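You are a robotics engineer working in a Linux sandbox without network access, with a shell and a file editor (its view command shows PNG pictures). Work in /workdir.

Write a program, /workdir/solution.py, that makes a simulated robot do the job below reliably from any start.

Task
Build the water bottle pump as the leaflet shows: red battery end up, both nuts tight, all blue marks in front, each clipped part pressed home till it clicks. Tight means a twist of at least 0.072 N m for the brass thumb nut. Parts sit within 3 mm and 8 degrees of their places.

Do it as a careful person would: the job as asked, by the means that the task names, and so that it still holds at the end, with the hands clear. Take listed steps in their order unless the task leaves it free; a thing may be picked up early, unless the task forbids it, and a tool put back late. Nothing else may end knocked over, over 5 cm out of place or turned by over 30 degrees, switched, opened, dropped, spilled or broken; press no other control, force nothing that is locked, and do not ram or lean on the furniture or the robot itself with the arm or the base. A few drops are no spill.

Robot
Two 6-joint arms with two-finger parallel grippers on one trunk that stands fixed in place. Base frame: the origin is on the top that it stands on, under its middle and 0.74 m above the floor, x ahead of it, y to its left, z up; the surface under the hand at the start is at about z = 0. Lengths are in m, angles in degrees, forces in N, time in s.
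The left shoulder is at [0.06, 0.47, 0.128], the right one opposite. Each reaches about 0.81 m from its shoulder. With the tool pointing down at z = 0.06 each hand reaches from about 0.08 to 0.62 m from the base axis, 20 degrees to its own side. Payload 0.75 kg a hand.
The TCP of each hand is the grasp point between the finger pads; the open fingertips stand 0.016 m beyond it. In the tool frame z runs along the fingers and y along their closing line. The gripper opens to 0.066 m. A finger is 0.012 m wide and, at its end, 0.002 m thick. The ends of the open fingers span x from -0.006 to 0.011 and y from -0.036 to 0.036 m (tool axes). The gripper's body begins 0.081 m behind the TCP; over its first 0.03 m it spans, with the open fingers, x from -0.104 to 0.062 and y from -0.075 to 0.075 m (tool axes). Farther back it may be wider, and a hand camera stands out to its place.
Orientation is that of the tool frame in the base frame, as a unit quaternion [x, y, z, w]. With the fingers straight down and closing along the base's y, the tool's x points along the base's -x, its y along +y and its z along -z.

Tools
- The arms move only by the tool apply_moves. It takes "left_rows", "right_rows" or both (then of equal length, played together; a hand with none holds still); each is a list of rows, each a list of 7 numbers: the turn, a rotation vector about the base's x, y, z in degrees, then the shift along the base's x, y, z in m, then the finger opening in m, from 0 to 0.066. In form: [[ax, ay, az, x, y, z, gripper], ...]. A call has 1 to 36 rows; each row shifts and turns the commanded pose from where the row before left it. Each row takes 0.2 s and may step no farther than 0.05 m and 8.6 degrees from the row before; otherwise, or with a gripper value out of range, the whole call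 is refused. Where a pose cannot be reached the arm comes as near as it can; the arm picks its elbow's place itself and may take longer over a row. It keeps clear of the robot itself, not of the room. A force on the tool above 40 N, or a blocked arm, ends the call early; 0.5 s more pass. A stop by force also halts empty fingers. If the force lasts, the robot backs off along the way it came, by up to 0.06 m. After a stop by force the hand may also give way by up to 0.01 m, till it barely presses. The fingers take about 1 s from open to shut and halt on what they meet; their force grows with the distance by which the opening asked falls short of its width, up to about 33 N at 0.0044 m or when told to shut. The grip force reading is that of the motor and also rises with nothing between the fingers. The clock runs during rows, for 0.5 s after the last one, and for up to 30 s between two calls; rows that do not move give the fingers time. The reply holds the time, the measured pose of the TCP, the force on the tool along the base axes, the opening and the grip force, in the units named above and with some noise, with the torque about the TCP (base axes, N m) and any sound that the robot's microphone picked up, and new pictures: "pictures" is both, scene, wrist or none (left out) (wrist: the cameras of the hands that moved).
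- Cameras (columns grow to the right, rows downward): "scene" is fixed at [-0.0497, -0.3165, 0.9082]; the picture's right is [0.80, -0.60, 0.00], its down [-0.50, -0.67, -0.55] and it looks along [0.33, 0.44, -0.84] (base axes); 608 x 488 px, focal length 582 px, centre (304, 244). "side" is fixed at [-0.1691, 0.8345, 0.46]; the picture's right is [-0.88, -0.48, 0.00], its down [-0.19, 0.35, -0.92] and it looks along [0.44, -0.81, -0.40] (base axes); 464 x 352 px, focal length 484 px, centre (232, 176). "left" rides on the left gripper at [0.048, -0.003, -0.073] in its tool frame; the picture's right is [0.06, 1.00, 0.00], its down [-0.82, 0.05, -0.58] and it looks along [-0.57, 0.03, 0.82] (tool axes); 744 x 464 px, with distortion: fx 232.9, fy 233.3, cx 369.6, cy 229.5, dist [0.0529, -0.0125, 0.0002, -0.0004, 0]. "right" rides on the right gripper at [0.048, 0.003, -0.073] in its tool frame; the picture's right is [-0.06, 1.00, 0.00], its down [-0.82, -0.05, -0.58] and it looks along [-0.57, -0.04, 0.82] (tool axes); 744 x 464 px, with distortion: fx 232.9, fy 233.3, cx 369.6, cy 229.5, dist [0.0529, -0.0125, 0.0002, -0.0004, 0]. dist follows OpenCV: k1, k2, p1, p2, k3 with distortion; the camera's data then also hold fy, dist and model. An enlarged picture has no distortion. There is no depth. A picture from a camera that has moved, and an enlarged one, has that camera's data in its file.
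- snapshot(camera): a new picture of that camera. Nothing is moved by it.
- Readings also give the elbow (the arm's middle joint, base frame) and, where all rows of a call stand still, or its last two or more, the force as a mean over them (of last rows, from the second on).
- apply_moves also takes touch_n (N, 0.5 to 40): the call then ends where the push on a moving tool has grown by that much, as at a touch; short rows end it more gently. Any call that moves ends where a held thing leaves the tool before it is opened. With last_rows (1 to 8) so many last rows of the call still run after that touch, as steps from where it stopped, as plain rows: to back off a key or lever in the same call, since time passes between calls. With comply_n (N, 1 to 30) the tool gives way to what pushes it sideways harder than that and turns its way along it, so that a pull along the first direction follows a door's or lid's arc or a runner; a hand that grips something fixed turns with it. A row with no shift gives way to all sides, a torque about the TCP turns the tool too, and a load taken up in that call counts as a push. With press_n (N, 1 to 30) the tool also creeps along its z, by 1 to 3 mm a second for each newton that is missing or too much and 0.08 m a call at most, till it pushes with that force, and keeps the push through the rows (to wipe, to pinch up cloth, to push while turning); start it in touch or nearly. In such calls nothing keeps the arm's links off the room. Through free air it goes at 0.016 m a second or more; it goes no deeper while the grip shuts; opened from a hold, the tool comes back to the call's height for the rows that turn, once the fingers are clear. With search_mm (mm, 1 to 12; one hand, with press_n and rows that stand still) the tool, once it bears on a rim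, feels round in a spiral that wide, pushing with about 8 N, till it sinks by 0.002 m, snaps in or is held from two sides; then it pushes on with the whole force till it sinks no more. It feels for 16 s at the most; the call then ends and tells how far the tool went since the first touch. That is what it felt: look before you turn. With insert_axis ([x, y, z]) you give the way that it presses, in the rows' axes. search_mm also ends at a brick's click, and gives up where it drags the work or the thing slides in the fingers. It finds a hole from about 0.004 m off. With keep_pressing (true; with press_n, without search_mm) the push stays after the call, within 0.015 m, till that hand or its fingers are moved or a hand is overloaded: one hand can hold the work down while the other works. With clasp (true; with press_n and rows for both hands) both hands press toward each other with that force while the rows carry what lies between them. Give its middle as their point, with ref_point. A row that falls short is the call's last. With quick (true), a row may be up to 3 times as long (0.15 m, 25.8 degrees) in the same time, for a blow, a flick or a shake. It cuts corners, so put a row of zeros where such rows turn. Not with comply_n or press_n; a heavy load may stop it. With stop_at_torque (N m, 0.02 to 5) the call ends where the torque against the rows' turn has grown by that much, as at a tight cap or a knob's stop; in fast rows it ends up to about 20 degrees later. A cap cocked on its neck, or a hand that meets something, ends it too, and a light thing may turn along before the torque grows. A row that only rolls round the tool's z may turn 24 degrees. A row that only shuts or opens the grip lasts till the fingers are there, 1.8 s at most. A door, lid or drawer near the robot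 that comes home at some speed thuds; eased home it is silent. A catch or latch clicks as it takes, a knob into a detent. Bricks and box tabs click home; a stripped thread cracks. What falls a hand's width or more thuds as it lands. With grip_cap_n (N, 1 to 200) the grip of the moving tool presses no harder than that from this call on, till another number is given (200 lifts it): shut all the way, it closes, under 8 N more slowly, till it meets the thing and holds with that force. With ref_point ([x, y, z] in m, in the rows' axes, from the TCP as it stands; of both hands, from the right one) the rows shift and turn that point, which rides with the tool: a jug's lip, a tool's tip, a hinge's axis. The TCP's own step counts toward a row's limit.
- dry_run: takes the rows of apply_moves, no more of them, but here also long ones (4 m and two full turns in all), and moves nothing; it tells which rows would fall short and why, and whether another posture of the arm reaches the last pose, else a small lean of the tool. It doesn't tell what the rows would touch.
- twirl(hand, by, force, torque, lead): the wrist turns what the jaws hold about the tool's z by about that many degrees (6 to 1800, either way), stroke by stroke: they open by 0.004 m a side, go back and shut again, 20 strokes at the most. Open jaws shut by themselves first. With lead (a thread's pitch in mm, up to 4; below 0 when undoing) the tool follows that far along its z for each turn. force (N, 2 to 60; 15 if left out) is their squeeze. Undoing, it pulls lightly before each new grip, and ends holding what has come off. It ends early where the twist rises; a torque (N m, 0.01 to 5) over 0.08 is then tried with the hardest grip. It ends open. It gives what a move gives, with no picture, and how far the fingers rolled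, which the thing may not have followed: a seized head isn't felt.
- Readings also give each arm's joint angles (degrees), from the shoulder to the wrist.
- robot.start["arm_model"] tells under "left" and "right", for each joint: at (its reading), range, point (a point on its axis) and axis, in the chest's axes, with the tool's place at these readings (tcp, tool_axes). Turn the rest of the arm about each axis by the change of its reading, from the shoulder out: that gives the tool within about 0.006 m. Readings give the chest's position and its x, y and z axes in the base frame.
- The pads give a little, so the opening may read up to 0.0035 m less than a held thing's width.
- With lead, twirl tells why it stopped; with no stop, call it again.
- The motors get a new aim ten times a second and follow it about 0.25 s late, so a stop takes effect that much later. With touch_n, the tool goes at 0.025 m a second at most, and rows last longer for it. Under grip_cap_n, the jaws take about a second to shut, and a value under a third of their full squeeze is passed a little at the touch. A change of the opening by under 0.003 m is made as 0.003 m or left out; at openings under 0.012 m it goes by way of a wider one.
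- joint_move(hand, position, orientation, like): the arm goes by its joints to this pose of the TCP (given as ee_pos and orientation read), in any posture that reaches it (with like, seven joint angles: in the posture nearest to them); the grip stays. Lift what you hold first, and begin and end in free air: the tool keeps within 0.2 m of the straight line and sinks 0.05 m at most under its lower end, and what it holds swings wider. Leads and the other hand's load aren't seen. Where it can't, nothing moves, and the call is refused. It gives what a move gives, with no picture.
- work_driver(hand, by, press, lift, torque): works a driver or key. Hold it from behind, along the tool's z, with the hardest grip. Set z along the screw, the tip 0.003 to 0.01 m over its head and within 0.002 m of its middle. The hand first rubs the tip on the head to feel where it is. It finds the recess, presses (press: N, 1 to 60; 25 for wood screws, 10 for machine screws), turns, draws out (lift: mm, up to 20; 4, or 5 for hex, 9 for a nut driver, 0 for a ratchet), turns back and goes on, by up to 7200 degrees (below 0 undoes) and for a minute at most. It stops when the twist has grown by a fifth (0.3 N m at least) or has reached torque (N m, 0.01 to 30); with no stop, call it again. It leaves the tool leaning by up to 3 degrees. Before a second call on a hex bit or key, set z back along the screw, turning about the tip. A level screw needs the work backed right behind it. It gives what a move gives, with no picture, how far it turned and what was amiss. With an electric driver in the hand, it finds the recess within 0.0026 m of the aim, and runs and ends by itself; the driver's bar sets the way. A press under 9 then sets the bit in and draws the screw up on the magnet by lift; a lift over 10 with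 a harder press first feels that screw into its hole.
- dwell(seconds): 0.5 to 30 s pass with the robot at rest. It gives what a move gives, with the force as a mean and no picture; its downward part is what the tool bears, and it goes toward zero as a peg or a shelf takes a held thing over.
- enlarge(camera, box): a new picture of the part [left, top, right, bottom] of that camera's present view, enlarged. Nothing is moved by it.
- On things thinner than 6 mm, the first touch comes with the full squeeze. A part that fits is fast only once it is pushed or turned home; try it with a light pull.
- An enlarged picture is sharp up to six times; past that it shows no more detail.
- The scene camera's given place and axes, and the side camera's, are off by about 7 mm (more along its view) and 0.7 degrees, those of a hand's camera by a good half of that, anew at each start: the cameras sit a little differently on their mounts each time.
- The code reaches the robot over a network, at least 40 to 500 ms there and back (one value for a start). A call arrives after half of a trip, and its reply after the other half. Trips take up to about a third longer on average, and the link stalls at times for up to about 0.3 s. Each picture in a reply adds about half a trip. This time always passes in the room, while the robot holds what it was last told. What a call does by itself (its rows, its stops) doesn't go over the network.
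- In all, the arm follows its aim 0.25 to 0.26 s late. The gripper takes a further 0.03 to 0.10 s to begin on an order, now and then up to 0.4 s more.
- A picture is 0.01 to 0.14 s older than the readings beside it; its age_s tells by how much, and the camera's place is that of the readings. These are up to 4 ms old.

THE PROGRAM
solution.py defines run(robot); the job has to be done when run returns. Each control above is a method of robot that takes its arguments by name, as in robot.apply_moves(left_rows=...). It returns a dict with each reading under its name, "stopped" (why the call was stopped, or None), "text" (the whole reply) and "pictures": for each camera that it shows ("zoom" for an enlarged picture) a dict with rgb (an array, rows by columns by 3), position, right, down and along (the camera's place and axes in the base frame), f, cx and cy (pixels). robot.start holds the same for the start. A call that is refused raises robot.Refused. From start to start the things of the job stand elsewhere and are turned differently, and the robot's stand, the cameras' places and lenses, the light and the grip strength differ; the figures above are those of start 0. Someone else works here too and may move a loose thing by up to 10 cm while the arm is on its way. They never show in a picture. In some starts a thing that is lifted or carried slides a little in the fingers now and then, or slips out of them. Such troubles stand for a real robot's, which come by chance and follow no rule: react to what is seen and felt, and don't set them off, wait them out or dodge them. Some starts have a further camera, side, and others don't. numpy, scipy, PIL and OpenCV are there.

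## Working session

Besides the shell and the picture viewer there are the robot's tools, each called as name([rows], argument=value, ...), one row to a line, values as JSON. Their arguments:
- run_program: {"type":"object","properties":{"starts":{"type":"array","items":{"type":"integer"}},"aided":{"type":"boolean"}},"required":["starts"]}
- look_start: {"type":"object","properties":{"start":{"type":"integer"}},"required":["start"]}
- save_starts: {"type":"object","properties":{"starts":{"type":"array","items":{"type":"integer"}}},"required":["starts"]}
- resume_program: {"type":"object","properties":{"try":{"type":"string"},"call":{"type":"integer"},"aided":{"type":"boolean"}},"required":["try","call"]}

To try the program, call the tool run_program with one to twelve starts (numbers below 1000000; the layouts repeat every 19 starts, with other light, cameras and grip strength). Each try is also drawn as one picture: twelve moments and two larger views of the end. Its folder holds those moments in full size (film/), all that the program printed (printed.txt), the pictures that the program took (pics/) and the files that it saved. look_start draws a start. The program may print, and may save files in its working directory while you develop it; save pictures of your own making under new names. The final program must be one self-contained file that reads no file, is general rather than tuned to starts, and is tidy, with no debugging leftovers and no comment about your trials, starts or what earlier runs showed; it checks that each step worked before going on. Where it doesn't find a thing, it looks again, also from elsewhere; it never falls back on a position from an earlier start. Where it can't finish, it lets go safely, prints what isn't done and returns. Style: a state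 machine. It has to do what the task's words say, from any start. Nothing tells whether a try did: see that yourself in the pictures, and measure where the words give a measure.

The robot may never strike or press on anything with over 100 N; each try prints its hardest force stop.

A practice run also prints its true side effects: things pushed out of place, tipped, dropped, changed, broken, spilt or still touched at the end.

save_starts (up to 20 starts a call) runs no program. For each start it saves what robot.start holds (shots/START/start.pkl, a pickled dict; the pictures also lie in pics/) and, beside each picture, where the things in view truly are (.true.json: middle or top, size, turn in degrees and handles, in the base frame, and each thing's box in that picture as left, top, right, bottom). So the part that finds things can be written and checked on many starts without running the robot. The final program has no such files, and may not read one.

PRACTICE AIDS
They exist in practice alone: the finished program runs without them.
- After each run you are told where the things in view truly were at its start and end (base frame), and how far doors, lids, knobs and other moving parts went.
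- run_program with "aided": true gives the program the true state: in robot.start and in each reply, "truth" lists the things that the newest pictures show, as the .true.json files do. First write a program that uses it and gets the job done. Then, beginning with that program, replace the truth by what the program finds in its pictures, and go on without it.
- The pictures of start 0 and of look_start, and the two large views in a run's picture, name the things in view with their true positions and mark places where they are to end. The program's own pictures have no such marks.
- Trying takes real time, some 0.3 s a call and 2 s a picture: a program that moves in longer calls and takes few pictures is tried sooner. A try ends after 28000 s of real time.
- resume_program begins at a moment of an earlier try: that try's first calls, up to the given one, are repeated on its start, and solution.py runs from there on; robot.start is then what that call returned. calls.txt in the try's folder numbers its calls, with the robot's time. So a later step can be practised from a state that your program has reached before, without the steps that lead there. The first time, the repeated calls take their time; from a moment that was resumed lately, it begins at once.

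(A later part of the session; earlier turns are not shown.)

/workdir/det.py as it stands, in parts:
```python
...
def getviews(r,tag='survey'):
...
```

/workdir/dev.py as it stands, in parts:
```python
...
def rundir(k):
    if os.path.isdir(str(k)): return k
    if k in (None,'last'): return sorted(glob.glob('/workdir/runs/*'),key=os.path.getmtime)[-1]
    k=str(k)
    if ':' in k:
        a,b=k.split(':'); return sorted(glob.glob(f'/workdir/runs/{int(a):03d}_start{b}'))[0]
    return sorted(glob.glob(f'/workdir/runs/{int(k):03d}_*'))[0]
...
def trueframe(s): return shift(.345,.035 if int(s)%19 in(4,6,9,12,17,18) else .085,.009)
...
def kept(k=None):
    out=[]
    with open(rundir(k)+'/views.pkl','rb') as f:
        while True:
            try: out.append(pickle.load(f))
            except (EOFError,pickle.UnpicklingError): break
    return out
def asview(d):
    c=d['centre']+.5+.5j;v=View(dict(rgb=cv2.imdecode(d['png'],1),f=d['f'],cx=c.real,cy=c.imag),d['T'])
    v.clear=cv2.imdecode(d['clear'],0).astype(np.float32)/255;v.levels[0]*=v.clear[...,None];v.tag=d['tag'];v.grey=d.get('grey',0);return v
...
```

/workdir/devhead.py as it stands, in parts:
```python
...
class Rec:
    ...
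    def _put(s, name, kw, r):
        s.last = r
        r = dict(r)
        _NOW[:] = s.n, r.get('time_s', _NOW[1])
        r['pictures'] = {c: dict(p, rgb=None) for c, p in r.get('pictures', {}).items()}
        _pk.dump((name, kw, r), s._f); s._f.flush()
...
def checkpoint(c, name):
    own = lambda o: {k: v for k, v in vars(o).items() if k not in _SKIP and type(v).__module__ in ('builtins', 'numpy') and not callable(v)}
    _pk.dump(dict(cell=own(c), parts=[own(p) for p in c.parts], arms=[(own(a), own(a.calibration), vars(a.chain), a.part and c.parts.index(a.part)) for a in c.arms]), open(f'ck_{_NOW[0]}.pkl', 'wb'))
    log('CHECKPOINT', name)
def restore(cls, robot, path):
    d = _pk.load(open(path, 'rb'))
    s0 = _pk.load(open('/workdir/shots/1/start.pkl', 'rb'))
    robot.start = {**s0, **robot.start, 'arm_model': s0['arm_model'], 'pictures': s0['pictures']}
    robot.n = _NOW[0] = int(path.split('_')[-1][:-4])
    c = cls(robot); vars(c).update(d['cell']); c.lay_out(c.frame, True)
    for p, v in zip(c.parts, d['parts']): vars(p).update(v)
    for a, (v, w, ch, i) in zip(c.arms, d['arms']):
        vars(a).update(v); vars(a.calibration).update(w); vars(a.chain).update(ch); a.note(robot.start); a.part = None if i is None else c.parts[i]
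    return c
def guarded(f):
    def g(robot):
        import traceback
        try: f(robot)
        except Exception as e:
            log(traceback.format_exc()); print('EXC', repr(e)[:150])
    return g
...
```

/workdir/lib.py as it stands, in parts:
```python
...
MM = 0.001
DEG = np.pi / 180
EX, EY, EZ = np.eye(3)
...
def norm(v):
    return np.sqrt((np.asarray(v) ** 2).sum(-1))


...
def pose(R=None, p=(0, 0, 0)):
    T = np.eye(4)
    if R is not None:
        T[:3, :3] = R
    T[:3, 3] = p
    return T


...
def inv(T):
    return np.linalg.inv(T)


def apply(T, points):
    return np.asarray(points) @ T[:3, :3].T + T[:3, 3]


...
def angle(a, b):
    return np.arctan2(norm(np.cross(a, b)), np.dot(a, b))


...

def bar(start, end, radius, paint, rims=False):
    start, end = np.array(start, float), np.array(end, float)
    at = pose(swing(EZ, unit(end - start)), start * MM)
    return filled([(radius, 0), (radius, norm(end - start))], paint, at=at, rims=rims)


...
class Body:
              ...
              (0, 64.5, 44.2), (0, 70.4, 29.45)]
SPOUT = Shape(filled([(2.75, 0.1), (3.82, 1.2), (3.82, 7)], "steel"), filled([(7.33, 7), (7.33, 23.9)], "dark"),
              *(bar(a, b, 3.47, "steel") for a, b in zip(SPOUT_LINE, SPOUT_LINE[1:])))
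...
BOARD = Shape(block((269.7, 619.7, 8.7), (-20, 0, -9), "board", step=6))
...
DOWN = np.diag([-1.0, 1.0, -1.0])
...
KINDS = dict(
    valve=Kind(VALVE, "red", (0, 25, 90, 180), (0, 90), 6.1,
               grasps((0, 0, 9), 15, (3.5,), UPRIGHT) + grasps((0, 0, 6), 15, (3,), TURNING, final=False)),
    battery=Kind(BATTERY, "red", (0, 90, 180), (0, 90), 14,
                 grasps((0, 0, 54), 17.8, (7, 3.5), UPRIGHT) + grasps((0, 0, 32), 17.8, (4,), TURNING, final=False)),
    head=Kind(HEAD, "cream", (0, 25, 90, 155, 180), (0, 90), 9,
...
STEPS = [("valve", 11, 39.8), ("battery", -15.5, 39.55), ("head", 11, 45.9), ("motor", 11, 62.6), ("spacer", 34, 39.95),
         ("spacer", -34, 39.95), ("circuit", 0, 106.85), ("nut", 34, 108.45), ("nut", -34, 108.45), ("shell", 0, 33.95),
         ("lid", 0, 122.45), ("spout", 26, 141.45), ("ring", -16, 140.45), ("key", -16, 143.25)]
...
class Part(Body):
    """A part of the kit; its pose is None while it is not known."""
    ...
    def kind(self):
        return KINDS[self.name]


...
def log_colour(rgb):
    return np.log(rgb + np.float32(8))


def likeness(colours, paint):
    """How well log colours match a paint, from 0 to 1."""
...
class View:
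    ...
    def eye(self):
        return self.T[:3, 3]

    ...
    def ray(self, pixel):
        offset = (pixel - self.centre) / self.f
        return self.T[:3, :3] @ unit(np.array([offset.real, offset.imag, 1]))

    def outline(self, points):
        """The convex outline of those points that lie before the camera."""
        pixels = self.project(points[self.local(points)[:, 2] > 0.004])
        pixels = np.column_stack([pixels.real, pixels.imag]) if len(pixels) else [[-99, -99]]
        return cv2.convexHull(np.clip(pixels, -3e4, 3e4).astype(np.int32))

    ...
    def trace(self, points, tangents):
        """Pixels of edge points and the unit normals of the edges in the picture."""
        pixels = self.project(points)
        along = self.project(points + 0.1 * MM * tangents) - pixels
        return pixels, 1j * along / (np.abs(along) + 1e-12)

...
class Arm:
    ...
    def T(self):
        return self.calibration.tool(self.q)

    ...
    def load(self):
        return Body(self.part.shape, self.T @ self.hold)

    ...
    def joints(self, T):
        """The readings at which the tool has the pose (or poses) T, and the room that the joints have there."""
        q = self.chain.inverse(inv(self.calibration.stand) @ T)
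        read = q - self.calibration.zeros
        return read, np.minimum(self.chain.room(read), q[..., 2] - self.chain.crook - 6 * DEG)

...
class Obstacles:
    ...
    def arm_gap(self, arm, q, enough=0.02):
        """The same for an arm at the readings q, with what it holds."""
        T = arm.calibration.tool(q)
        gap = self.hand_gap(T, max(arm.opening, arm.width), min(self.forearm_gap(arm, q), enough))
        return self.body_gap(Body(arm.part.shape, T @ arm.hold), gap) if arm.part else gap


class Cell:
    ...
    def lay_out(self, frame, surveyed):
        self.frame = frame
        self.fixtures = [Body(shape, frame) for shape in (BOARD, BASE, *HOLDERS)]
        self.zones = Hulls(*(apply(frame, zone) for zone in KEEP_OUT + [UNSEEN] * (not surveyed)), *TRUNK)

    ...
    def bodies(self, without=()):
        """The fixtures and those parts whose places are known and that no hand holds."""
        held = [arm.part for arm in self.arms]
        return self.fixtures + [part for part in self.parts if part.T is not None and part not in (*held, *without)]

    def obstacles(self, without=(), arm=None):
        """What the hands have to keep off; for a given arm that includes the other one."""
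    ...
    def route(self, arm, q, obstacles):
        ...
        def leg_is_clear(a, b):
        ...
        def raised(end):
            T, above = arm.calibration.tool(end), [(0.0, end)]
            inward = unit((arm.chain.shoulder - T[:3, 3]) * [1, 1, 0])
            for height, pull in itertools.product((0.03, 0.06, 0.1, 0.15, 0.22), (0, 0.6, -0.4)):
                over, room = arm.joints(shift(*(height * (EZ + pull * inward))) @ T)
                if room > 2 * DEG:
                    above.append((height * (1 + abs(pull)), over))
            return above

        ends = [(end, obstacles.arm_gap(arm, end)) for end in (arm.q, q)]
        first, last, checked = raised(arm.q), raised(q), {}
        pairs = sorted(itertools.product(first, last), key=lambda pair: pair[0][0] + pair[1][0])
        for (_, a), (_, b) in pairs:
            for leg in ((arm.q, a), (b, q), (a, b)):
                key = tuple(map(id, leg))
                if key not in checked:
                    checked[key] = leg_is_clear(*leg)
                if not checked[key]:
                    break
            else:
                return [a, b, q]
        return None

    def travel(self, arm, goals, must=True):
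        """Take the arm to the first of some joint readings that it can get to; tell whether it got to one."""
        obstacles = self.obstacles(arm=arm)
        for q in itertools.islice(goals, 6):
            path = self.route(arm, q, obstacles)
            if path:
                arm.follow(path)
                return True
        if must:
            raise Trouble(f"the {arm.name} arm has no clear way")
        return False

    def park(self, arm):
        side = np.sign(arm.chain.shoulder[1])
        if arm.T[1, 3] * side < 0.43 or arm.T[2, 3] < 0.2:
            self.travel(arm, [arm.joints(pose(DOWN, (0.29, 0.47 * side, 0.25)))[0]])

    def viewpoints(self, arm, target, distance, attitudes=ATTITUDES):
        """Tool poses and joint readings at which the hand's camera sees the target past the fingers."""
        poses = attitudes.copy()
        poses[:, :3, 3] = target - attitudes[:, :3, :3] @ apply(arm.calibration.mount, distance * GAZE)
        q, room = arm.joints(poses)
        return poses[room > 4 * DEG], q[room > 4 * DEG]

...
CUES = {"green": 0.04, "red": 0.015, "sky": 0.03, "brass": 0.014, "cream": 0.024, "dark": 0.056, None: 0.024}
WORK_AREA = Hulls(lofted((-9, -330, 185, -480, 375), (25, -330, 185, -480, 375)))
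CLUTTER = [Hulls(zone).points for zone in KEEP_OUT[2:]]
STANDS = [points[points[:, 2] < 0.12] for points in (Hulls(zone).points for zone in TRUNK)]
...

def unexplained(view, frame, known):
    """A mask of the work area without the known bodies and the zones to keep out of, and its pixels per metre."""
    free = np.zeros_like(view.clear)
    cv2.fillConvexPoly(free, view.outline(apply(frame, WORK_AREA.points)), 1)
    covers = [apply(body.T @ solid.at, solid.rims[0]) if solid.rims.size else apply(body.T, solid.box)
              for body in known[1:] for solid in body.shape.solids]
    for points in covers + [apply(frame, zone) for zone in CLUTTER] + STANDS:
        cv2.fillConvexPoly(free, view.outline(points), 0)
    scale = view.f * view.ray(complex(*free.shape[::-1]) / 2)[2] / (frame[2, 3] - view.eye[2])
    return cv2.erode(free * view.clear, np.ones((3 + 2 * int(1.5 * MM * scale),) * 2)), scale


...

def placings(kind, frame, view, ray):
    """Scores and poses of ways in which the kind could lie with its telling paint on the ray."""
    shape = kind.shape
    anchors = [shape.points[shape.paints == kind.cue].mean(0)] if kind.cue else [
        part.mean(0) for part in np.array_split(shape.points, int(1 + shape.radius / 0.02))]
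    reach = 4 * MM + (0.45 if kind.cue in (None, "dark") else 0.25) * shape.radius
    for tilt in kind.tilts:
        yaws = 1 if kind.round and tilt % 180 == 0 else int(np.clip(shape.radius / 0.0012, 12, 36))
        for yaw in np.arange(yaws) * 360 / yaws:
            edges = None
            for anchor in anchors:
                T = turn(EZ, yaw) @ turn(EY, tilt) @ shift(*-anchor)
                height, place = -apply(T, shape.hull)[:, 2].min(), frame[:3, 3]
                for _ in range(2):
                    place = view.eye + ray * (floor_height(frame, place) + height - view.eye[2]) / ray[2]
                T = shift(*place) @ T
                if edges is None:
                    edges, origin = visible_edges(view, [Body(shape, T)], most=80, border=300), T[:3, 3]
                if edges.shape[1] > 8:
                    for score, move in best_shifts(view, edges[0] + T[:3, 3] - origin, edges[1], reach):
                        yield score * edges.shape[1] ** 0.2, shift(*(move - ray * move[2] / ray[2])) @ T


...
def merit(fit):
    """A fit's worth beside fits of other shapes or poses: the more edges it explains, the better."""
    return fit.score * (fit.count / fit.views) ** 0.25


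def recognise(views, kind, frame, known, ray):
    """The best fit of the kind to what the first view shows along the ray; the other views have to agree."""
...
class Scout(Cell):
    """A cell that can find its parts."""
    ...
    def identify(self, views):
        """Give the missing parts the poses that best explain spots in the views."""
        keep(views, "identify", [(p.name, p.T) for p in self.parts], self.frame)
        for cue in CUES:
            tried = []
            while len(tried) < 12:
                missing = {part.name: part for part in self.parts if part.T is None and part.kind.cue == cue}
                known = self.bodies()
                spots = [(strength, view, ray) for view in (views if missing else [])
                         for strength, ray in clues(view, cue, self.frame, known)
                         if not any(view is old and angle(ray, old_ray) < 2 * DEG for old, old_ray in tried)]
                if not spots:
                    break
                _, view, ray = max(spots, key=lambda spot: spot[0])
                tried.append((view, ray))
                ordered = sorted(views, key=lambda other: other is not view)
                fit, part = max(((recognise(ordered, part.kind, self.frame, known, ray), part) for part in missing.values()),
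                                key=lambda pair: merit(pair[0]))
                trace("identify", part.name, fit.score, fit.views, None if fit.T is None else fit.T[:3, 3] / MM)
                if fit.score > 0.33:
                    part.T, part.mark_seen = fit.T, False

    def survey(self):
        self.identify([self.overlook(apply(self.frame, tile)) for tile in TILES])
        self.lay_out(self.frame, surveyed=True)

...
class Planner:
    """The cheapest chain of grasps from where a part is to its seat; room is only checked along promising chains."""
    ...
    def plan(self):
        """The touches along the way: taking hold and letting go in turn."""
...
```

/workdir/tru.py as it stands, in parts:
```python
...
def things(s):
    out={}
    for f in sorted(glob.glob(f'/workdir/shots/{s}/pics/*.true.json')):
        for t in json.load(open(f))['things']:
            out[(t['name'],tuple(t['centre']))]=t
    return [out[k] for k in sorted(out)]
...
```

View /workdir/v/a.png

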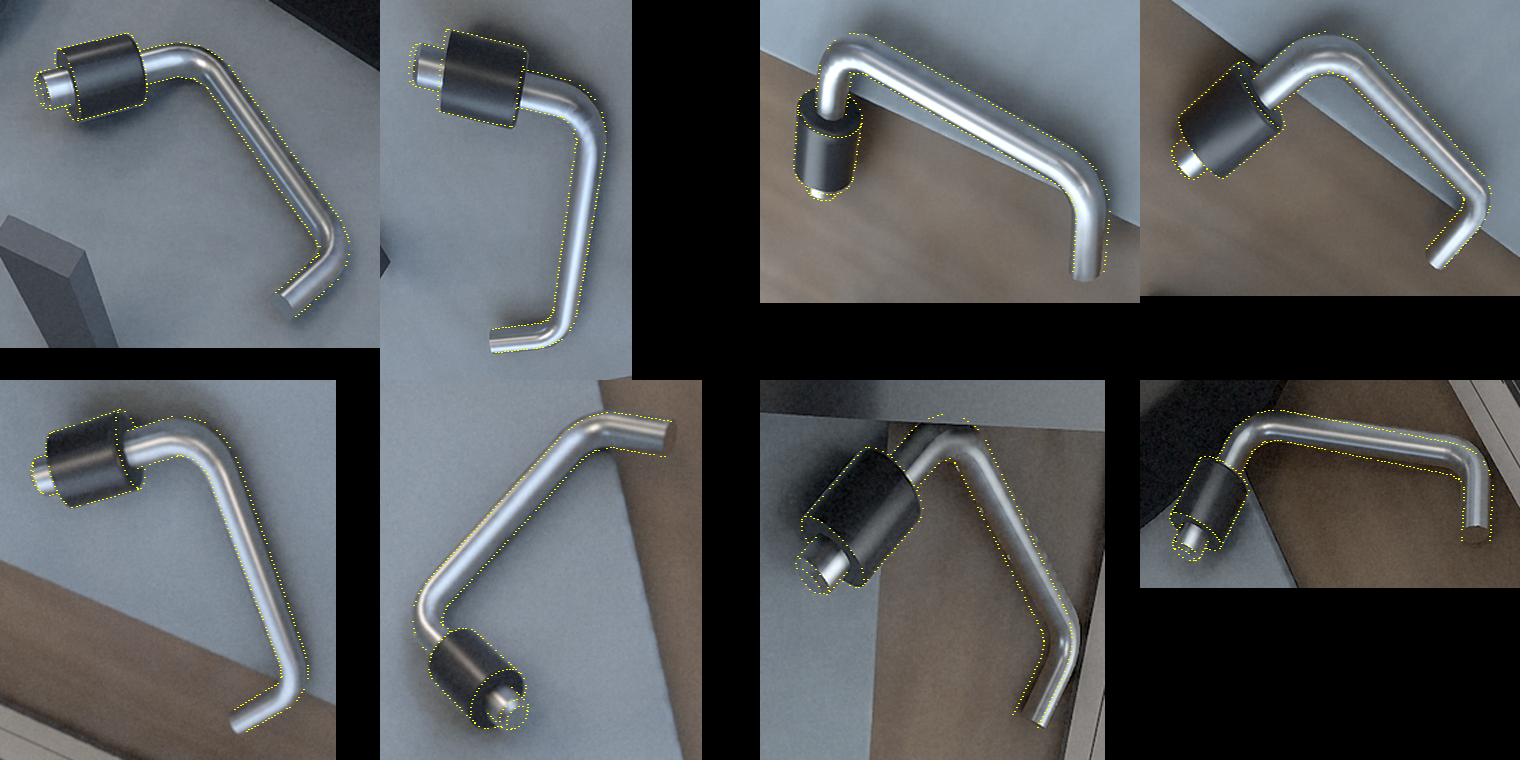

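```bash
cd /workdir && export OMP_NUM_THREADS=1 OPENBLAS_NUM_THREADS=1; python3 - <<'E'
s=open('src/b_shapes.py').read()
s=s.replace("def bar(start, end, radius, paint, rims=False):","def bar(start, end, radius, paint):").replace("paint, at=at, rims=rims)","paint, at=at, step=2, rims=False)")
open('src/b_shapes.py','w').write(s)
s=open('src/c_parts.py').read()
s=s.replace('(7.33, 23.9)], "dark")','(7.33, 23.9)], "dark", step=0.6)')
open('src/c_parts.py','w').write(s)
s=open('src/g_find.py').read()
i=s.index("def unexplained(");j=s.index("def placings(")
s=s[:i]+'''def floor_scale(view, frame):
    """Pixels per metre on the board in the middle of a view."""
    return view.f * view.ray(complex(*view.clear.shape[::-1]) / 2)[2] / (frame[2, 3] - view.eye[2])


def silhouette(view, bodies, margin):
    """A mask of the bodies, wider by so many pixels."""
    mask = np.zeros_like(view.clear)
    for body in bodies:
        for solid in body.shape.solids:
            corners = apply(solid.at, solid.rims[0]) if solid.rims.size else solid.box
            cv2.fillConvexPoly(mask, view.outline(apply(body.T, corners)), 1)
    return cv2.dilate(mask, np.ones((3 + 2 * int(margin),) * 2))


def unexplained(view, cue, frame, known):
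    """How much each pixel of the work area shows of a paint or, without one, of edges, apart from the known bodies."""
    free, scale = np.zeros_like(view.clear), floor_scale(view, frame)
    cv2.fillConvexPoly(free, view.outline(apply(frame, WORK_AREA.points)), 1)
    for points in [apply(frame, zone) for zone in CLUTTER] + STANDS:
        cv2.fillConvexPoly(free, view.outline(points), 0)
    free *= cv2.erode(view.clear, np.ones((7, 7))) * (1 - silhouette(view, known[1:], 1.5 * MM * scale))
    if cue:
        return free * likeness(log_colour(cv2.blur(view.rgb, (3, 3))) - view.grey, cue).astype(np.float32)
    rims = apply(frame @ BOARD.solids[0].at, BOARD.solids[0].rims[0]).reshape(2, -1, 3)
    cv2.polylines(free, [view.outline(rim) for rim in rims], True, 0, 4 + int(1.5 * MM * scale))
    return cv2.dilate(free * (norm(view.levels[0]) > 0.6), np.ones((1 + int(1.2 * MM * scale),) * 2))


def clues(marks, size):
    """Strengths and pixels of the spots, about so many pixels wide, where the marks are densest."""
    density, found = cv2.GaussianBlur(marks[::2, ::2], (0, 0), 0.19 * size), []
    while len(found) < 5 and density.max() > 0.2:
        row, column = np.unravel_index(density.argmax(), density.shape)
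        found.append((density.max(), 2 * complex(column, row)))
        cv2.circle(density, (int(column), int(row)), int(0.6 * size), 0, -1)
    return found


def explained_share(view, marks, pixel, body):
    """How much of the patch of marks at a pixel a body accounts for."""
    scale = view.scale(body.middle)
    labels = cv2.connectedComponents(np.uint8(cv2.GaussianBlur(marks, (0, 0), 4 * MM * scale) > 0.17))[1]
    patch = marks * (labels == labels[int(pixel.imag), int(pixel.real)])
    return (patch * silhouette(view, [body], 2 * MM * scale)).sum() / (patch.sum() + 1)


'''+s[j:]
i=s.index("        for cue in CUES:");j=s.index("    def survey(")
s=s[:i]+'''        for cue, size in CUES.items():
            tried = []
            while len(tried) < 12 and (missing := {part.name: part for part in self.missing() if part.kind.cue == cue}):
                known = self.bodies()
                marks = {view: unexplained(view, cue, self.frame, known) for view in views}
                spots = [(strength * view.centrality(pixel), view, pixel) for view in views
                         for strength, pixel in clues(marks[view], size * floor_scale(view, self.frame))
                         if not any(view is old and abs(pixel - old_pixel) < 25 for old, old_pixel in tried)]
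                if not spots:
                    break
                _, view, pixel = max(spots, key=lambda spot: spot[0])
                tried.append((view, pixel))
                ordered, rated = sorted(views, key=lambda other: other is not view), []
                for part in missing.values():
                    fit = recognise(ordered, part.kind, self.frame, known, view.ray(pixel))
                    if fit.score > 0.2:
                        share = explained_share(view, marks[view], pixel, Body(part.shape, fit.T))
                        trace("identify", part.name, fit.score, fit.views, share, fit.T[:3, 3] / MM)
                        fit.score *= 0.6 + 0.4 * share
                        rated.append((merit(fit), fit, part))
                if rated:
                    _, fit, part = max(rated, key=lambda rating: rating[0])
                    if fit.score > 0.34:
                        trace("identified", part.name)
                        part.T, part.mark_seen = fit.T, False

    def missing(self):
        return [part for part in self.parts if part.T is None]

'''+s[j:]
open('src/g_find.py','w').write(s)
s=open('src/d_vision.py').read()
s=s.replace('''    def outline(self, points):''','''    def centrality(self, pixel):
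        """1 well inside the picture, less toward its border."""
        height, width = self.clear.shape
        return min(1, 0.3 + min(pixel.real, width - pixel.real, pixel.imag, height - pixel.imag) / 120)

    def outline(self, points):''')
open('src/d_vision.py','w').write(s)
E
cat > t5.py <<'E'
from dev import *
from tru import things
import time,lib
def tr(*a):
    o.append(f'{a[1]}:{a[2]:.2f}/{a[3]}/{a[4]:.1f}' if a[0]=='identify' else '=>'+a[1]+';')
lib.trace=tr;S0=list(lib.STANDS)
for r in sys.argv[1:]:
    s=int(r.split(':')[1])
    if r.startswith('13:'):
        import det;lib.STANDS[:]=[p-[.345,.06,.009] for p in S0];V=det.getviews(r);F=np.eye(4)
    else:
        lib.STANDS[:]=S0;d=[d for d in kept(r) if d['tag'][0]=='identify'][0];V=[asview(v) for v in d['views']];F=d['tag'][2]
    o=[];t=time.process_time();lib.trace=tr
    c=Scout.__new__(Scout);c.arms=[];c.parts=[Part(KINDS[n].shape,None,n,None) for n,_,_ in STEPS];c.lay_out(F,True)
    c.identify(V);print(r,round(time.process_time()-t),*o[[i for i,x in enumerate(o) if x.startswith(('shell','lid'))][-1]+2:]);o=[];M=trueframe(s)@inv(F)
    for p in c.parts:
        if p.T is None: o.append(p.name+' MISSING');continue
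        m=apply(M,p.middle);g=min([g for g in things(s%19) if p.name in g['name']],key=lambda g:norm(g['centre']-m));e=norm(g['centre']-m)/MM;a=abs(angle(p.T[:3,2],EZ)/DEG-g['tilt'])
        if e>6 or a>15:o.append(f'{p.name}({e:.0f},{a:.0f})')
    print('   ',*o)
E
cat src/*.py > lib.py; (python3 t5.py 14:1 14:3 14:4 14:5 13:0 13:2 13:6 > /tmp/a.txt &  python3 t5.py 14:7 14:8 14:9 14:10 14:12 13:11 13:13 13:15 > /tmp/b.txt; wait); cat /tmp/a.txt /tmp/b.txt
```

```text
14:1 14 motor:0.43/1/1.0 spacer:0.26/1/0.8 spout:0.23/1/0.6 key:0.35/1/0.5 =>motor; spacer:0.80/1/1.0 spout:0.47/1/1.0 key:0.37/1/1.0 =>spacer; spacer:0.53/1/0.5 spout:0.45/1/1.0 key:0.28/1/0.2 =>spout; spacer:0.28/1/0.6 key:0.61/1/1.0 =>key; spacer:0.73/1/1.0 =>spacer;
    key(6,20)
14:3 11 motor:0.45/1/0.9 spacer:0.36/1/0.7 spout:0.27/1/0.6 key:0.42/1/0.5 =>motor; spacer:0.33/3/0.6 spout:0.56/2/1.0 key:0.25/1/0.4 =>spout; spacer:0.84/1/1.0 key:0.38/1/1.0 =>spacer; spacer:0.32/1/0.0 key:0.72/1/1.0 =>key; spacer:0.72/1/1.0 =>spacer;
    key(3,24)
14:4 11 spacer:0.26/2/0.2 spout:0.49/2/0.7 key:0.34/2/0.2 =>spout; motor:0.33/1/0.9 spacer:0.35/1/0.5 key:0.62/1/0.8 =>key; motor:0.41/2/0.9 =>motor; spacer:0.67/1/1.0 =>spacer; spacer:0.79/1/0.9 =>spacer;
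    ring(0,16)
14:5 12 motor:0.54/1/1.0 spacer:0.38/1/0.6 spout:0.24/1/0.3 key:0.44/1/0.4 =>motor; spout:0.52/1/1.0 key:0.26/2/0.4 =>spout; spacer:0.74/1/0.8 key:0.25/1/0.6 =>spacer; spacer:0.84/1/0.9 key:0.41/1/1.0 =>spacer; key:0.22/1/0.4 key:0.35/2/0.0 key:0.49/1/1.0 =>key;
    spout(7,3)
13:0 11 motor:0.59/1/1.0 spacer:0.36/1/0.7 spout:0.25/1/0.6 key:0.29/1/0.5 =>motor; spout:0.40/1/0.8 key:0.32/1/0.3 =>spout; key:0.73/1/0.9 =>key; spacer:0.70/1/1.0 =>spacer; spacer:0.68/2/1.0 =>spacer;
    spout(11,10)
13:2 10 motor:0.22/1/0.4 spacer:0.31/1/0.1 spout:0.43/1/0.9 key:0.26/2/0.4 =>spout; motor:0.39/2/1.0 spacer:0.22/2/0.6 key:0.34/2/0.8 =>motor; key:0.73/1/0.3 =>key; spacer:0.64/1/1.0 =>spacer; spacer:0.56/2/1.0 =>spacer;
    ring(6,15)
13:6 14 motor:0.48/2/0.9 spacer:0.29/2/0.6 spout:0.29/2/0.4 key:0.48/2/0.4 =>motor; spacer:0.31/2/0.4 spout:0.60/2/0.9 key:0.31/2/0.3 =>spout; spacer:0.62/1/1.0 key:0.23/2/0.8 =>spacer; spacer:0.64/1/1.0 key:0.25/1/1.0 =>spacer; key:0.71/1/1.0 =>key;
   
14:7 11 motor:0.58/2/1.0 spacer:0.35/2/0.7 spout:0.30/1/0.5 key:0.33/2/0.5 =>motor; spacer:0.50/1/0.4 spout:0.50/1/0.9 key:0.40/1/0.2 =>spout; spacer:0.40/1/0.3 key:0.67/1/0.3 =>key; spacer:0.63/1/1.0 =>spacer; spacer:0.69/1/1.0 =>spacer;
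   
14:8 12 motor:0.56/1/1.0 spacer:0.29/1/0.7 spout:0.26/1/0.6 key:0.50/1/0.4 =>motor; spacer:0.32/2/0.6 spout:0.50/1/1.0 key:0.35/1/0.3 =>spout; spacer:0.82/1/1.0 key:0.39/1/1.0 =>spacer; spacer:0.71/1/1.0 key:0.26/2/0.8 =>spacer; key:0.68/1/1.0 =>key;
    spout(6,3) ring(8,18)
14:9 13 motor:0.58/2/1.0 spacer:0.37/1/0.6 spout:0.51/1/0.0 key:0.36/3/0.5 =>motor; spacer:0.21/1/0.8 spout:0.34/1/0.0 key:0.67/1/1.0 =>key; spacer:0.29/1/0.2 spout:0.42/1/1.0 =>spout; spacer:0.67/1/1.0 =>spacer; spacer:0.84/1/1.0 =>spacer;
    key(5,19)
14:10 12 motor:0.58/1/1.0 spacer:0.24/2/0.6 spout:0.27/1/0.5 key:0.44/1/0.4 =>motor; spacer:0.32/2/0.4 spout:0.53/2/1.0 key:0.41/1/0.5 =>spout; spacer:0.70/1/0.9 key:0.39/2/0.7 =>spacer; spacer:0.77/1/1.0 key:0.37/1/1.0 =>spacer; key:0.65/1/1.0 =>key;
    head(7,4)
14:12 12 motor:0.48/1/0.8 spacer:0.38/2/0.6 spout:0.21/2/0.5 key:0.42/2/0.4 =>motor; spacer:0.22/1/0.5 spout:0.54/2/1.0 key:0.29/1/0.4 =>spout; spacer:0.72/1/1.0 key:0.27/2/0.8 =>spacer; spacer:0.75/1/1.0 key:0.31/1/1.0 =>spacer; key:0.70/1/1.0 =>key;
    key(2,23)
13:11 12 motor:0.46/1/1.0 spacer:0.29/1/0.8 spout:0.23/1/0.6 key:0.37/1/0.5 =>motor; spacer:0.41/1/0.6 spout:0.57/1/1.0 key:0.34/1/0.1 =>spout; key:0.74/1/0.9 =>key; spacer:0.79/1/1.0 =>spacer; spacer:0.72/1/1.0 =>spacer;
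    spout(7,1) key(4,29)
13:13 13 motor:0.53/2/0.9 spacer:0.30/2/0.5 spout:0.26/2/0.0 key:0.35/3/0.4 =>motor; spacer:0.36/1/0.2 spout:0.37/1/0.1 key:0.75/1/0.2 =>key; spacer:0.34/1/0.5 spout:0.69/1/1.0 =>spout; spacer:0.67/2/1.0 =>spacer; spacer:0.65/1/1.0 =>spacer;
    ring(8,17) key(4,28)
13:15 11 motor:0.21/1/0.3 spout:0.44/1/0.9 key:0.38/2/0.3 =>spout; motor:0.56/2/1.0 spacer:0.21/2/0.7 key:0.32/3/0.5 =>motor; spacer:0.23/1/0.6 key:0.42/1/0.9 =>key; spacer:0.70/2/1.0 =>spacer; spacer:0.74/1/0.9 =>spacer;
    spacer(8,12)
```

```bash
cd /workdir && export OMP_NUM_THREADS=1 OPENBLAS_NUM_THREADS=1; python3 - <<'E'
s=open('src/g_find.py').read()
s=s.replace('''                        fit.score *= 0.6 + 0.4 * share
                        rated.append((merit(fit), fit, part))''','''                        fit.score *= 0.6 + 0.4 * share
                        rated.append((merit(fit) * (1 + share), fit, part))''').replace("if fit.score > 0.34:","if fit.score > 0.32:")
open('src/g_find.py','w').write(s)
E
cat src/*.py > lib.py; grep 'calibrate left' runs/014_start0/log.txt | cut -c1-150; cat >> dev.py <<'E'
class Fake:
    Refused=ValueError
def offline(r,n=None,cls=None):
    d=rundir(r);fs=sorted(glob.glob(d+'/ck_*.pkl'),key=lambda f:int(f.split('_')[-1][:-4]));f=fs[-1] if n is None else f'{d}/ck_{n}.pkl'
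    n=int(f.split('_')[-1][:-4]);R=load(r);ro=Fake();D=pickle.load(open(f,'rb'))
    ro.start=D.get('reply') or R[n][2];src=open('/workdir/devhead.py').read();g=dict(vars(lib),_pk=pickle,_NOW=[0,0]);exec(src[src.index('def restore'):src.index('def guarded')],g)
    return g['restore'](cls or lib.Scout,ro,f)
E
sed -i 's/_pk.dump(dict(cell=own(c),/_pk.dump(dict(reply={k: v for k, v in c.robot.full.items() if k not in ("pictures", "truth")}, cell=own(c),/; s/^        s.last = r$/        s.last = r\n        if "left_ee_pos" in r: s.full = r/' devhead.py
python3 - <<'E'
from dev import *
R=load('14:0');print([(n,list(r)[:5]) for n,k,r in R[-2:]])
for n,k,r in R[-8:]:
    if n=='apply_moves': print(r['left_ee_pos'],r['left_joint angles'],r['right_ee_pos'])
E
```

```text
[33 61s cpu4] calibrate left 12.0 0.468 [-1.08, -0.34, -2.5, -10.42, -4.31, 12.85]
[36 65s cpu4] calibrate left 12.0 0.707 [-2.74, -0.96, -1.8, -9.72, -2.04, 12.46]
[39 71s cpu5] calibrate left 12.0 0.734 [-0.31, 0.76, 0.3, 0.25, -5.91, -0.06]
[41 76s cpu5] calibrate left 12.435 0.691 [0.28, 0.09, -0.09, -0.88, 1.9, -1.55]
[43 82s cpu5] calibrate left 6.733 0.671 [-0.11, -0.0, -0.11, 0.65, -1.54, 1.0]
[45 86s cpu6] calibrate left 6.29 0.726 [-0.0, 0.03, -0.05, -0.1, -0.33, -0.25]
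[('apply_moves', ['stopped', 'text', 'time_s', 'left_ee_pos', 'left_orientation']), ('enlarge', ['stopped', 'text', '3.76 times; it has an f, cx and cy of its own', 'pictures'])]
[0.3507, 0.2794, 0.2841] [8.8, -12.3, 0.0, 104.8, 46.8, 81.9, 121.5] [0.2843, -0.4645, 0.2509]
[0.1716, 0.1898, 0.258] [91.6, -28.2, 0.0, 121.5, -40.2, 68.0, 80.2] [0.2843, -0.4645, 0.2509]
[0.1788, 0.1932, 0.262] [89.7, -29.0, 0.0, 121.3, -39.5, 67.4, -2.3] [0.2843, -0.4646, 0.2509]
```

```bash
cd /workdir && export OMP_NUM_THREADS=1 OPENBLAS_NUM_THREADS=1; python3 - <<'E'
s=open('src/f_cell.py').read()
i=s.index("        ends = [(end, obstacles.arm_gap");j=s.index("    def travel(")
s=s[:i]+'''        ends = [(end, obstacles.arm_gap(arm, end)) for end in (arm.q, q)]
        pairs = sorted(itertools.product(raised(arm.q), raised(q)), key=lambda pair: pair[0][0] + pair[1][0])
        checked, ends_only, by_home = {}, [], [self.home(arm)]
        for between, ((_, a), (_, b)) in itertools.product((ends_only, by_home), pairs):
            for leg in ((arm.q, a), (b, q), *itertools.pairwise([a, *between, b])):
                key = tuple(map(id, leg))
                if key not in checked:
                    checked[key] = leg_is_clear(*leg)
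                if not checked[key]:
                    break
            else:
                return [a, *between, b, q]
        return None

'''+s[j:]
s=s.replace('''                    above.append((height * (1 + abs(pull)), over))
''','''                    above.append((height * (1 + abs(pull)), over))
            waist_out = np.eye(6)[0] * np.sign(arm.chain.shoulder[1]) * 12 * DEG
            above += [(cost + 0.12, over + waist_out) for cost, over in above[:5:4]]
''')
i=s.index("    def park(");j=s.index("    def viewpoints(")
s=s[:i]+'''    def home(self, arm):
        return arm.joints(pose(DOWN, (0.29, arm.chain.shoulder[1], 0.25)))[0]

    def park(self, arm):
        if np.abs(arm.q - self.home(arm)).max() > 8 * DEG:
            self.travel(arm, [self.home(arm)])

'''+s[j:]
open('src/f_cell.py','w').write(s)
E
cat src/*.py > lib.py; cat > t7.py <<'E'
from dev import *
import lib,time
for r in sys.argv[2:]:
    c=offline(r);print('==',r)
    lib.trace=lambda *a:o.extend([a[2],round(a[3],1),*a[4:]])
    for a in c.arms: a.q=c.home(a)
    for p in c.parts:
        t=time.process_time();o=[]
        if sys.argv[1]=='all' or p.name in sys.argv[1]:
            try: Planner(c,p,c.frame@p.seat).plan()
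            except Trouble as e: o.append('NO WAY')
            print(p.name,round(time.process_time()-t,1),*o)
        p.T=c.frame@p.seat
E
python3 --version; python3 t7.py all 14:3 14:12
```

```text
Python 3.13.15
== 14:3
valve 0.6 NO WAY
battery 0.4 162 1.4 l(32,19 t1@-9 x@138 p0 c0.0 o7.0) l(34,7 t0@0 x@-105 p0 c0.0 o3.0)
head 0.5 160 1.4 l(35,36 t0@139 x@166 p0 c0.0 o7.0) l(34,10 t0@0 x@-105 p0 c0.0 o3.0)
motor 0.4 203 4.1 l(24,15 t46@-36 x@-66 p45 c0.25 o4.5) l(34,10 t45@-105 x@75 p45 c0.25 o3.0)
spacer 0.4 162 1.4 l(30,25 t0@-149 x@135 p0 c0.0 o7.0) l(34,12 t0@0 x@90 p0 c0.0 o3.0)
spacer 0.4 163 1.4 l(30,31 t0@-104 x@150 p0 c0.0 o7.0) l(34,5 t0@0 x@90 p0 c0.0 o3.0)
circuit 0.2 14 1.4 l(39,25 t0@73 x@90 p0 c0.0 o7.0) l(34,8 t0@0 x@90 p0 c0.0 o3.0)
nut 0.2 44 1.8 l(23,-2 t9@-17 x@-12 p0 c0.0 o4.5) l(34,12 t0@0 x@180 p0 c0.0 o3.0)
nut 0.2 45 1.9 l(23,-7 t3@85 x@88 p0 c0.0 o4.5) l(34,5 t0@0 x@180 p0 c0.0 o3.0)
shell 0.7 475 3.3 r(44,-7 t45@79 x@-101 p45 c0.0 o7.0) r(20,5 t45@120 x@120 p45 c0.0 o7.0) l(23,8 t0@0 x@30 p0 c0.0 o4.5) l(34,8 t0@0 x@90 p0 c0.0 o3.0)
lid 0.2 18 1.9 l(30,-8 t15@-81 x@100 p15 c0.0 o4.5) l(34,8 t15@90 x@-90 p15 c0.0 o3.0)
spout 0.1 NO WAY
ring 0.7 450 2.5 l(14,-16 t15@-109 x@-107 p15 c0.0 o2.5) l(33,7 t15@-0 x@-0 p15 c0.0 o3.0)
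key 0.4 242 2.0 l(20,-13 t16@-58 x@-59 p15 c0.0 o7.0) l(34,7 t15@-105 x@-105 p15 c0.0 o3.0)
== 14:12
valve 0.6 NO WAY
battery 0.4 147 1.4 l(32,14 t0@-120 x@15 p0 c0.0 o7.0) l(36,3 t0@0 x@-105 p0 c0.0 o3.0)
head 2.3 1461 4.4 l(18,36 t20@144 x@143 p110 c0.0 o7.0) l(25,7 t20@80 x@80 p110 c0.0 o7.0) l(25,8 t45@-100 x@80 p45 c0.0 o7.0) l(36,6 t45@-105 x@-105 p45 c0.0 o3.0)
motor 1.4 896 4.2 l(22,14 t2@-77 x@-148 p90 c0.0 o7.0) l(23,13 t0@70 x@160 p90 c0.0 o7.0) l(22,14 t45@-20 x@-20 p45 c0.0 o7.0) l(36,6 t45@-105 x@75 p45 c0.0 o3.0)
spacer 0.4 162 1.4 l(32,27 t0@90 x@135 p0 c0.0 o7.0) l(36,8 t0@0 x@90 p0 c0.0 o3.0)
spacer 0.4 162 1.6 l(32,21 t15@-151 x@30 p15 c0.0 o7.0) l(36,1 t15@-90 x@90 p15 c0.0 o3.0)
circuit 0.1 12 1.4 l(41,21 t1@158 x@90 p0 c0.0 o7.0) l(36,4 t0@0 x@90 p0 c0.0 o3.0)
nut 0.8 436 2.8 r(25,-11 t2@107 x@-75 p0 c0.0 o7.0) r(18,-0 t0@0 x@150 p0 c0.0 o7.0) l(18,-0 t0@0 x@180 p0 c0.0 o7.0) l(36,8 t0@0 x@-180 p0 c0.0 o3.0)
nut 0.2 NO WAY
shell 0.5 210 3.3 r(40,-16 t35@91 x@-87 p55 c0.0 o7.0) r(29,1 t55@120 x@120 p55 c0.0 o7.0) l(25,-0 t0@0 x@30 p0 c0.0 o4.5) l(36,4 t0@0 x@90 p0 c0.0 o3.0)
lid 0.2 24 1.8 r(33,-10 t15@90 x@90 p15 c0.0 o4.5) r(36,4 t15@90 x@90 p15 c0.0 o3.0)
spout 0.2 NO WAY
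ring 0.6 357 2.3 r(13,-19 t16@-120 x@-120 p15 c0.0 o2.5) r(36,2 t15@105 x@105 p15 c0.0 o3.0)
key 0.3 127 1.9 r(33,-29 t16@88 x@86 p15 c0.0 o7.0) r(35,3 t15@15 x@15 p15 c0.0 o3.0)
```

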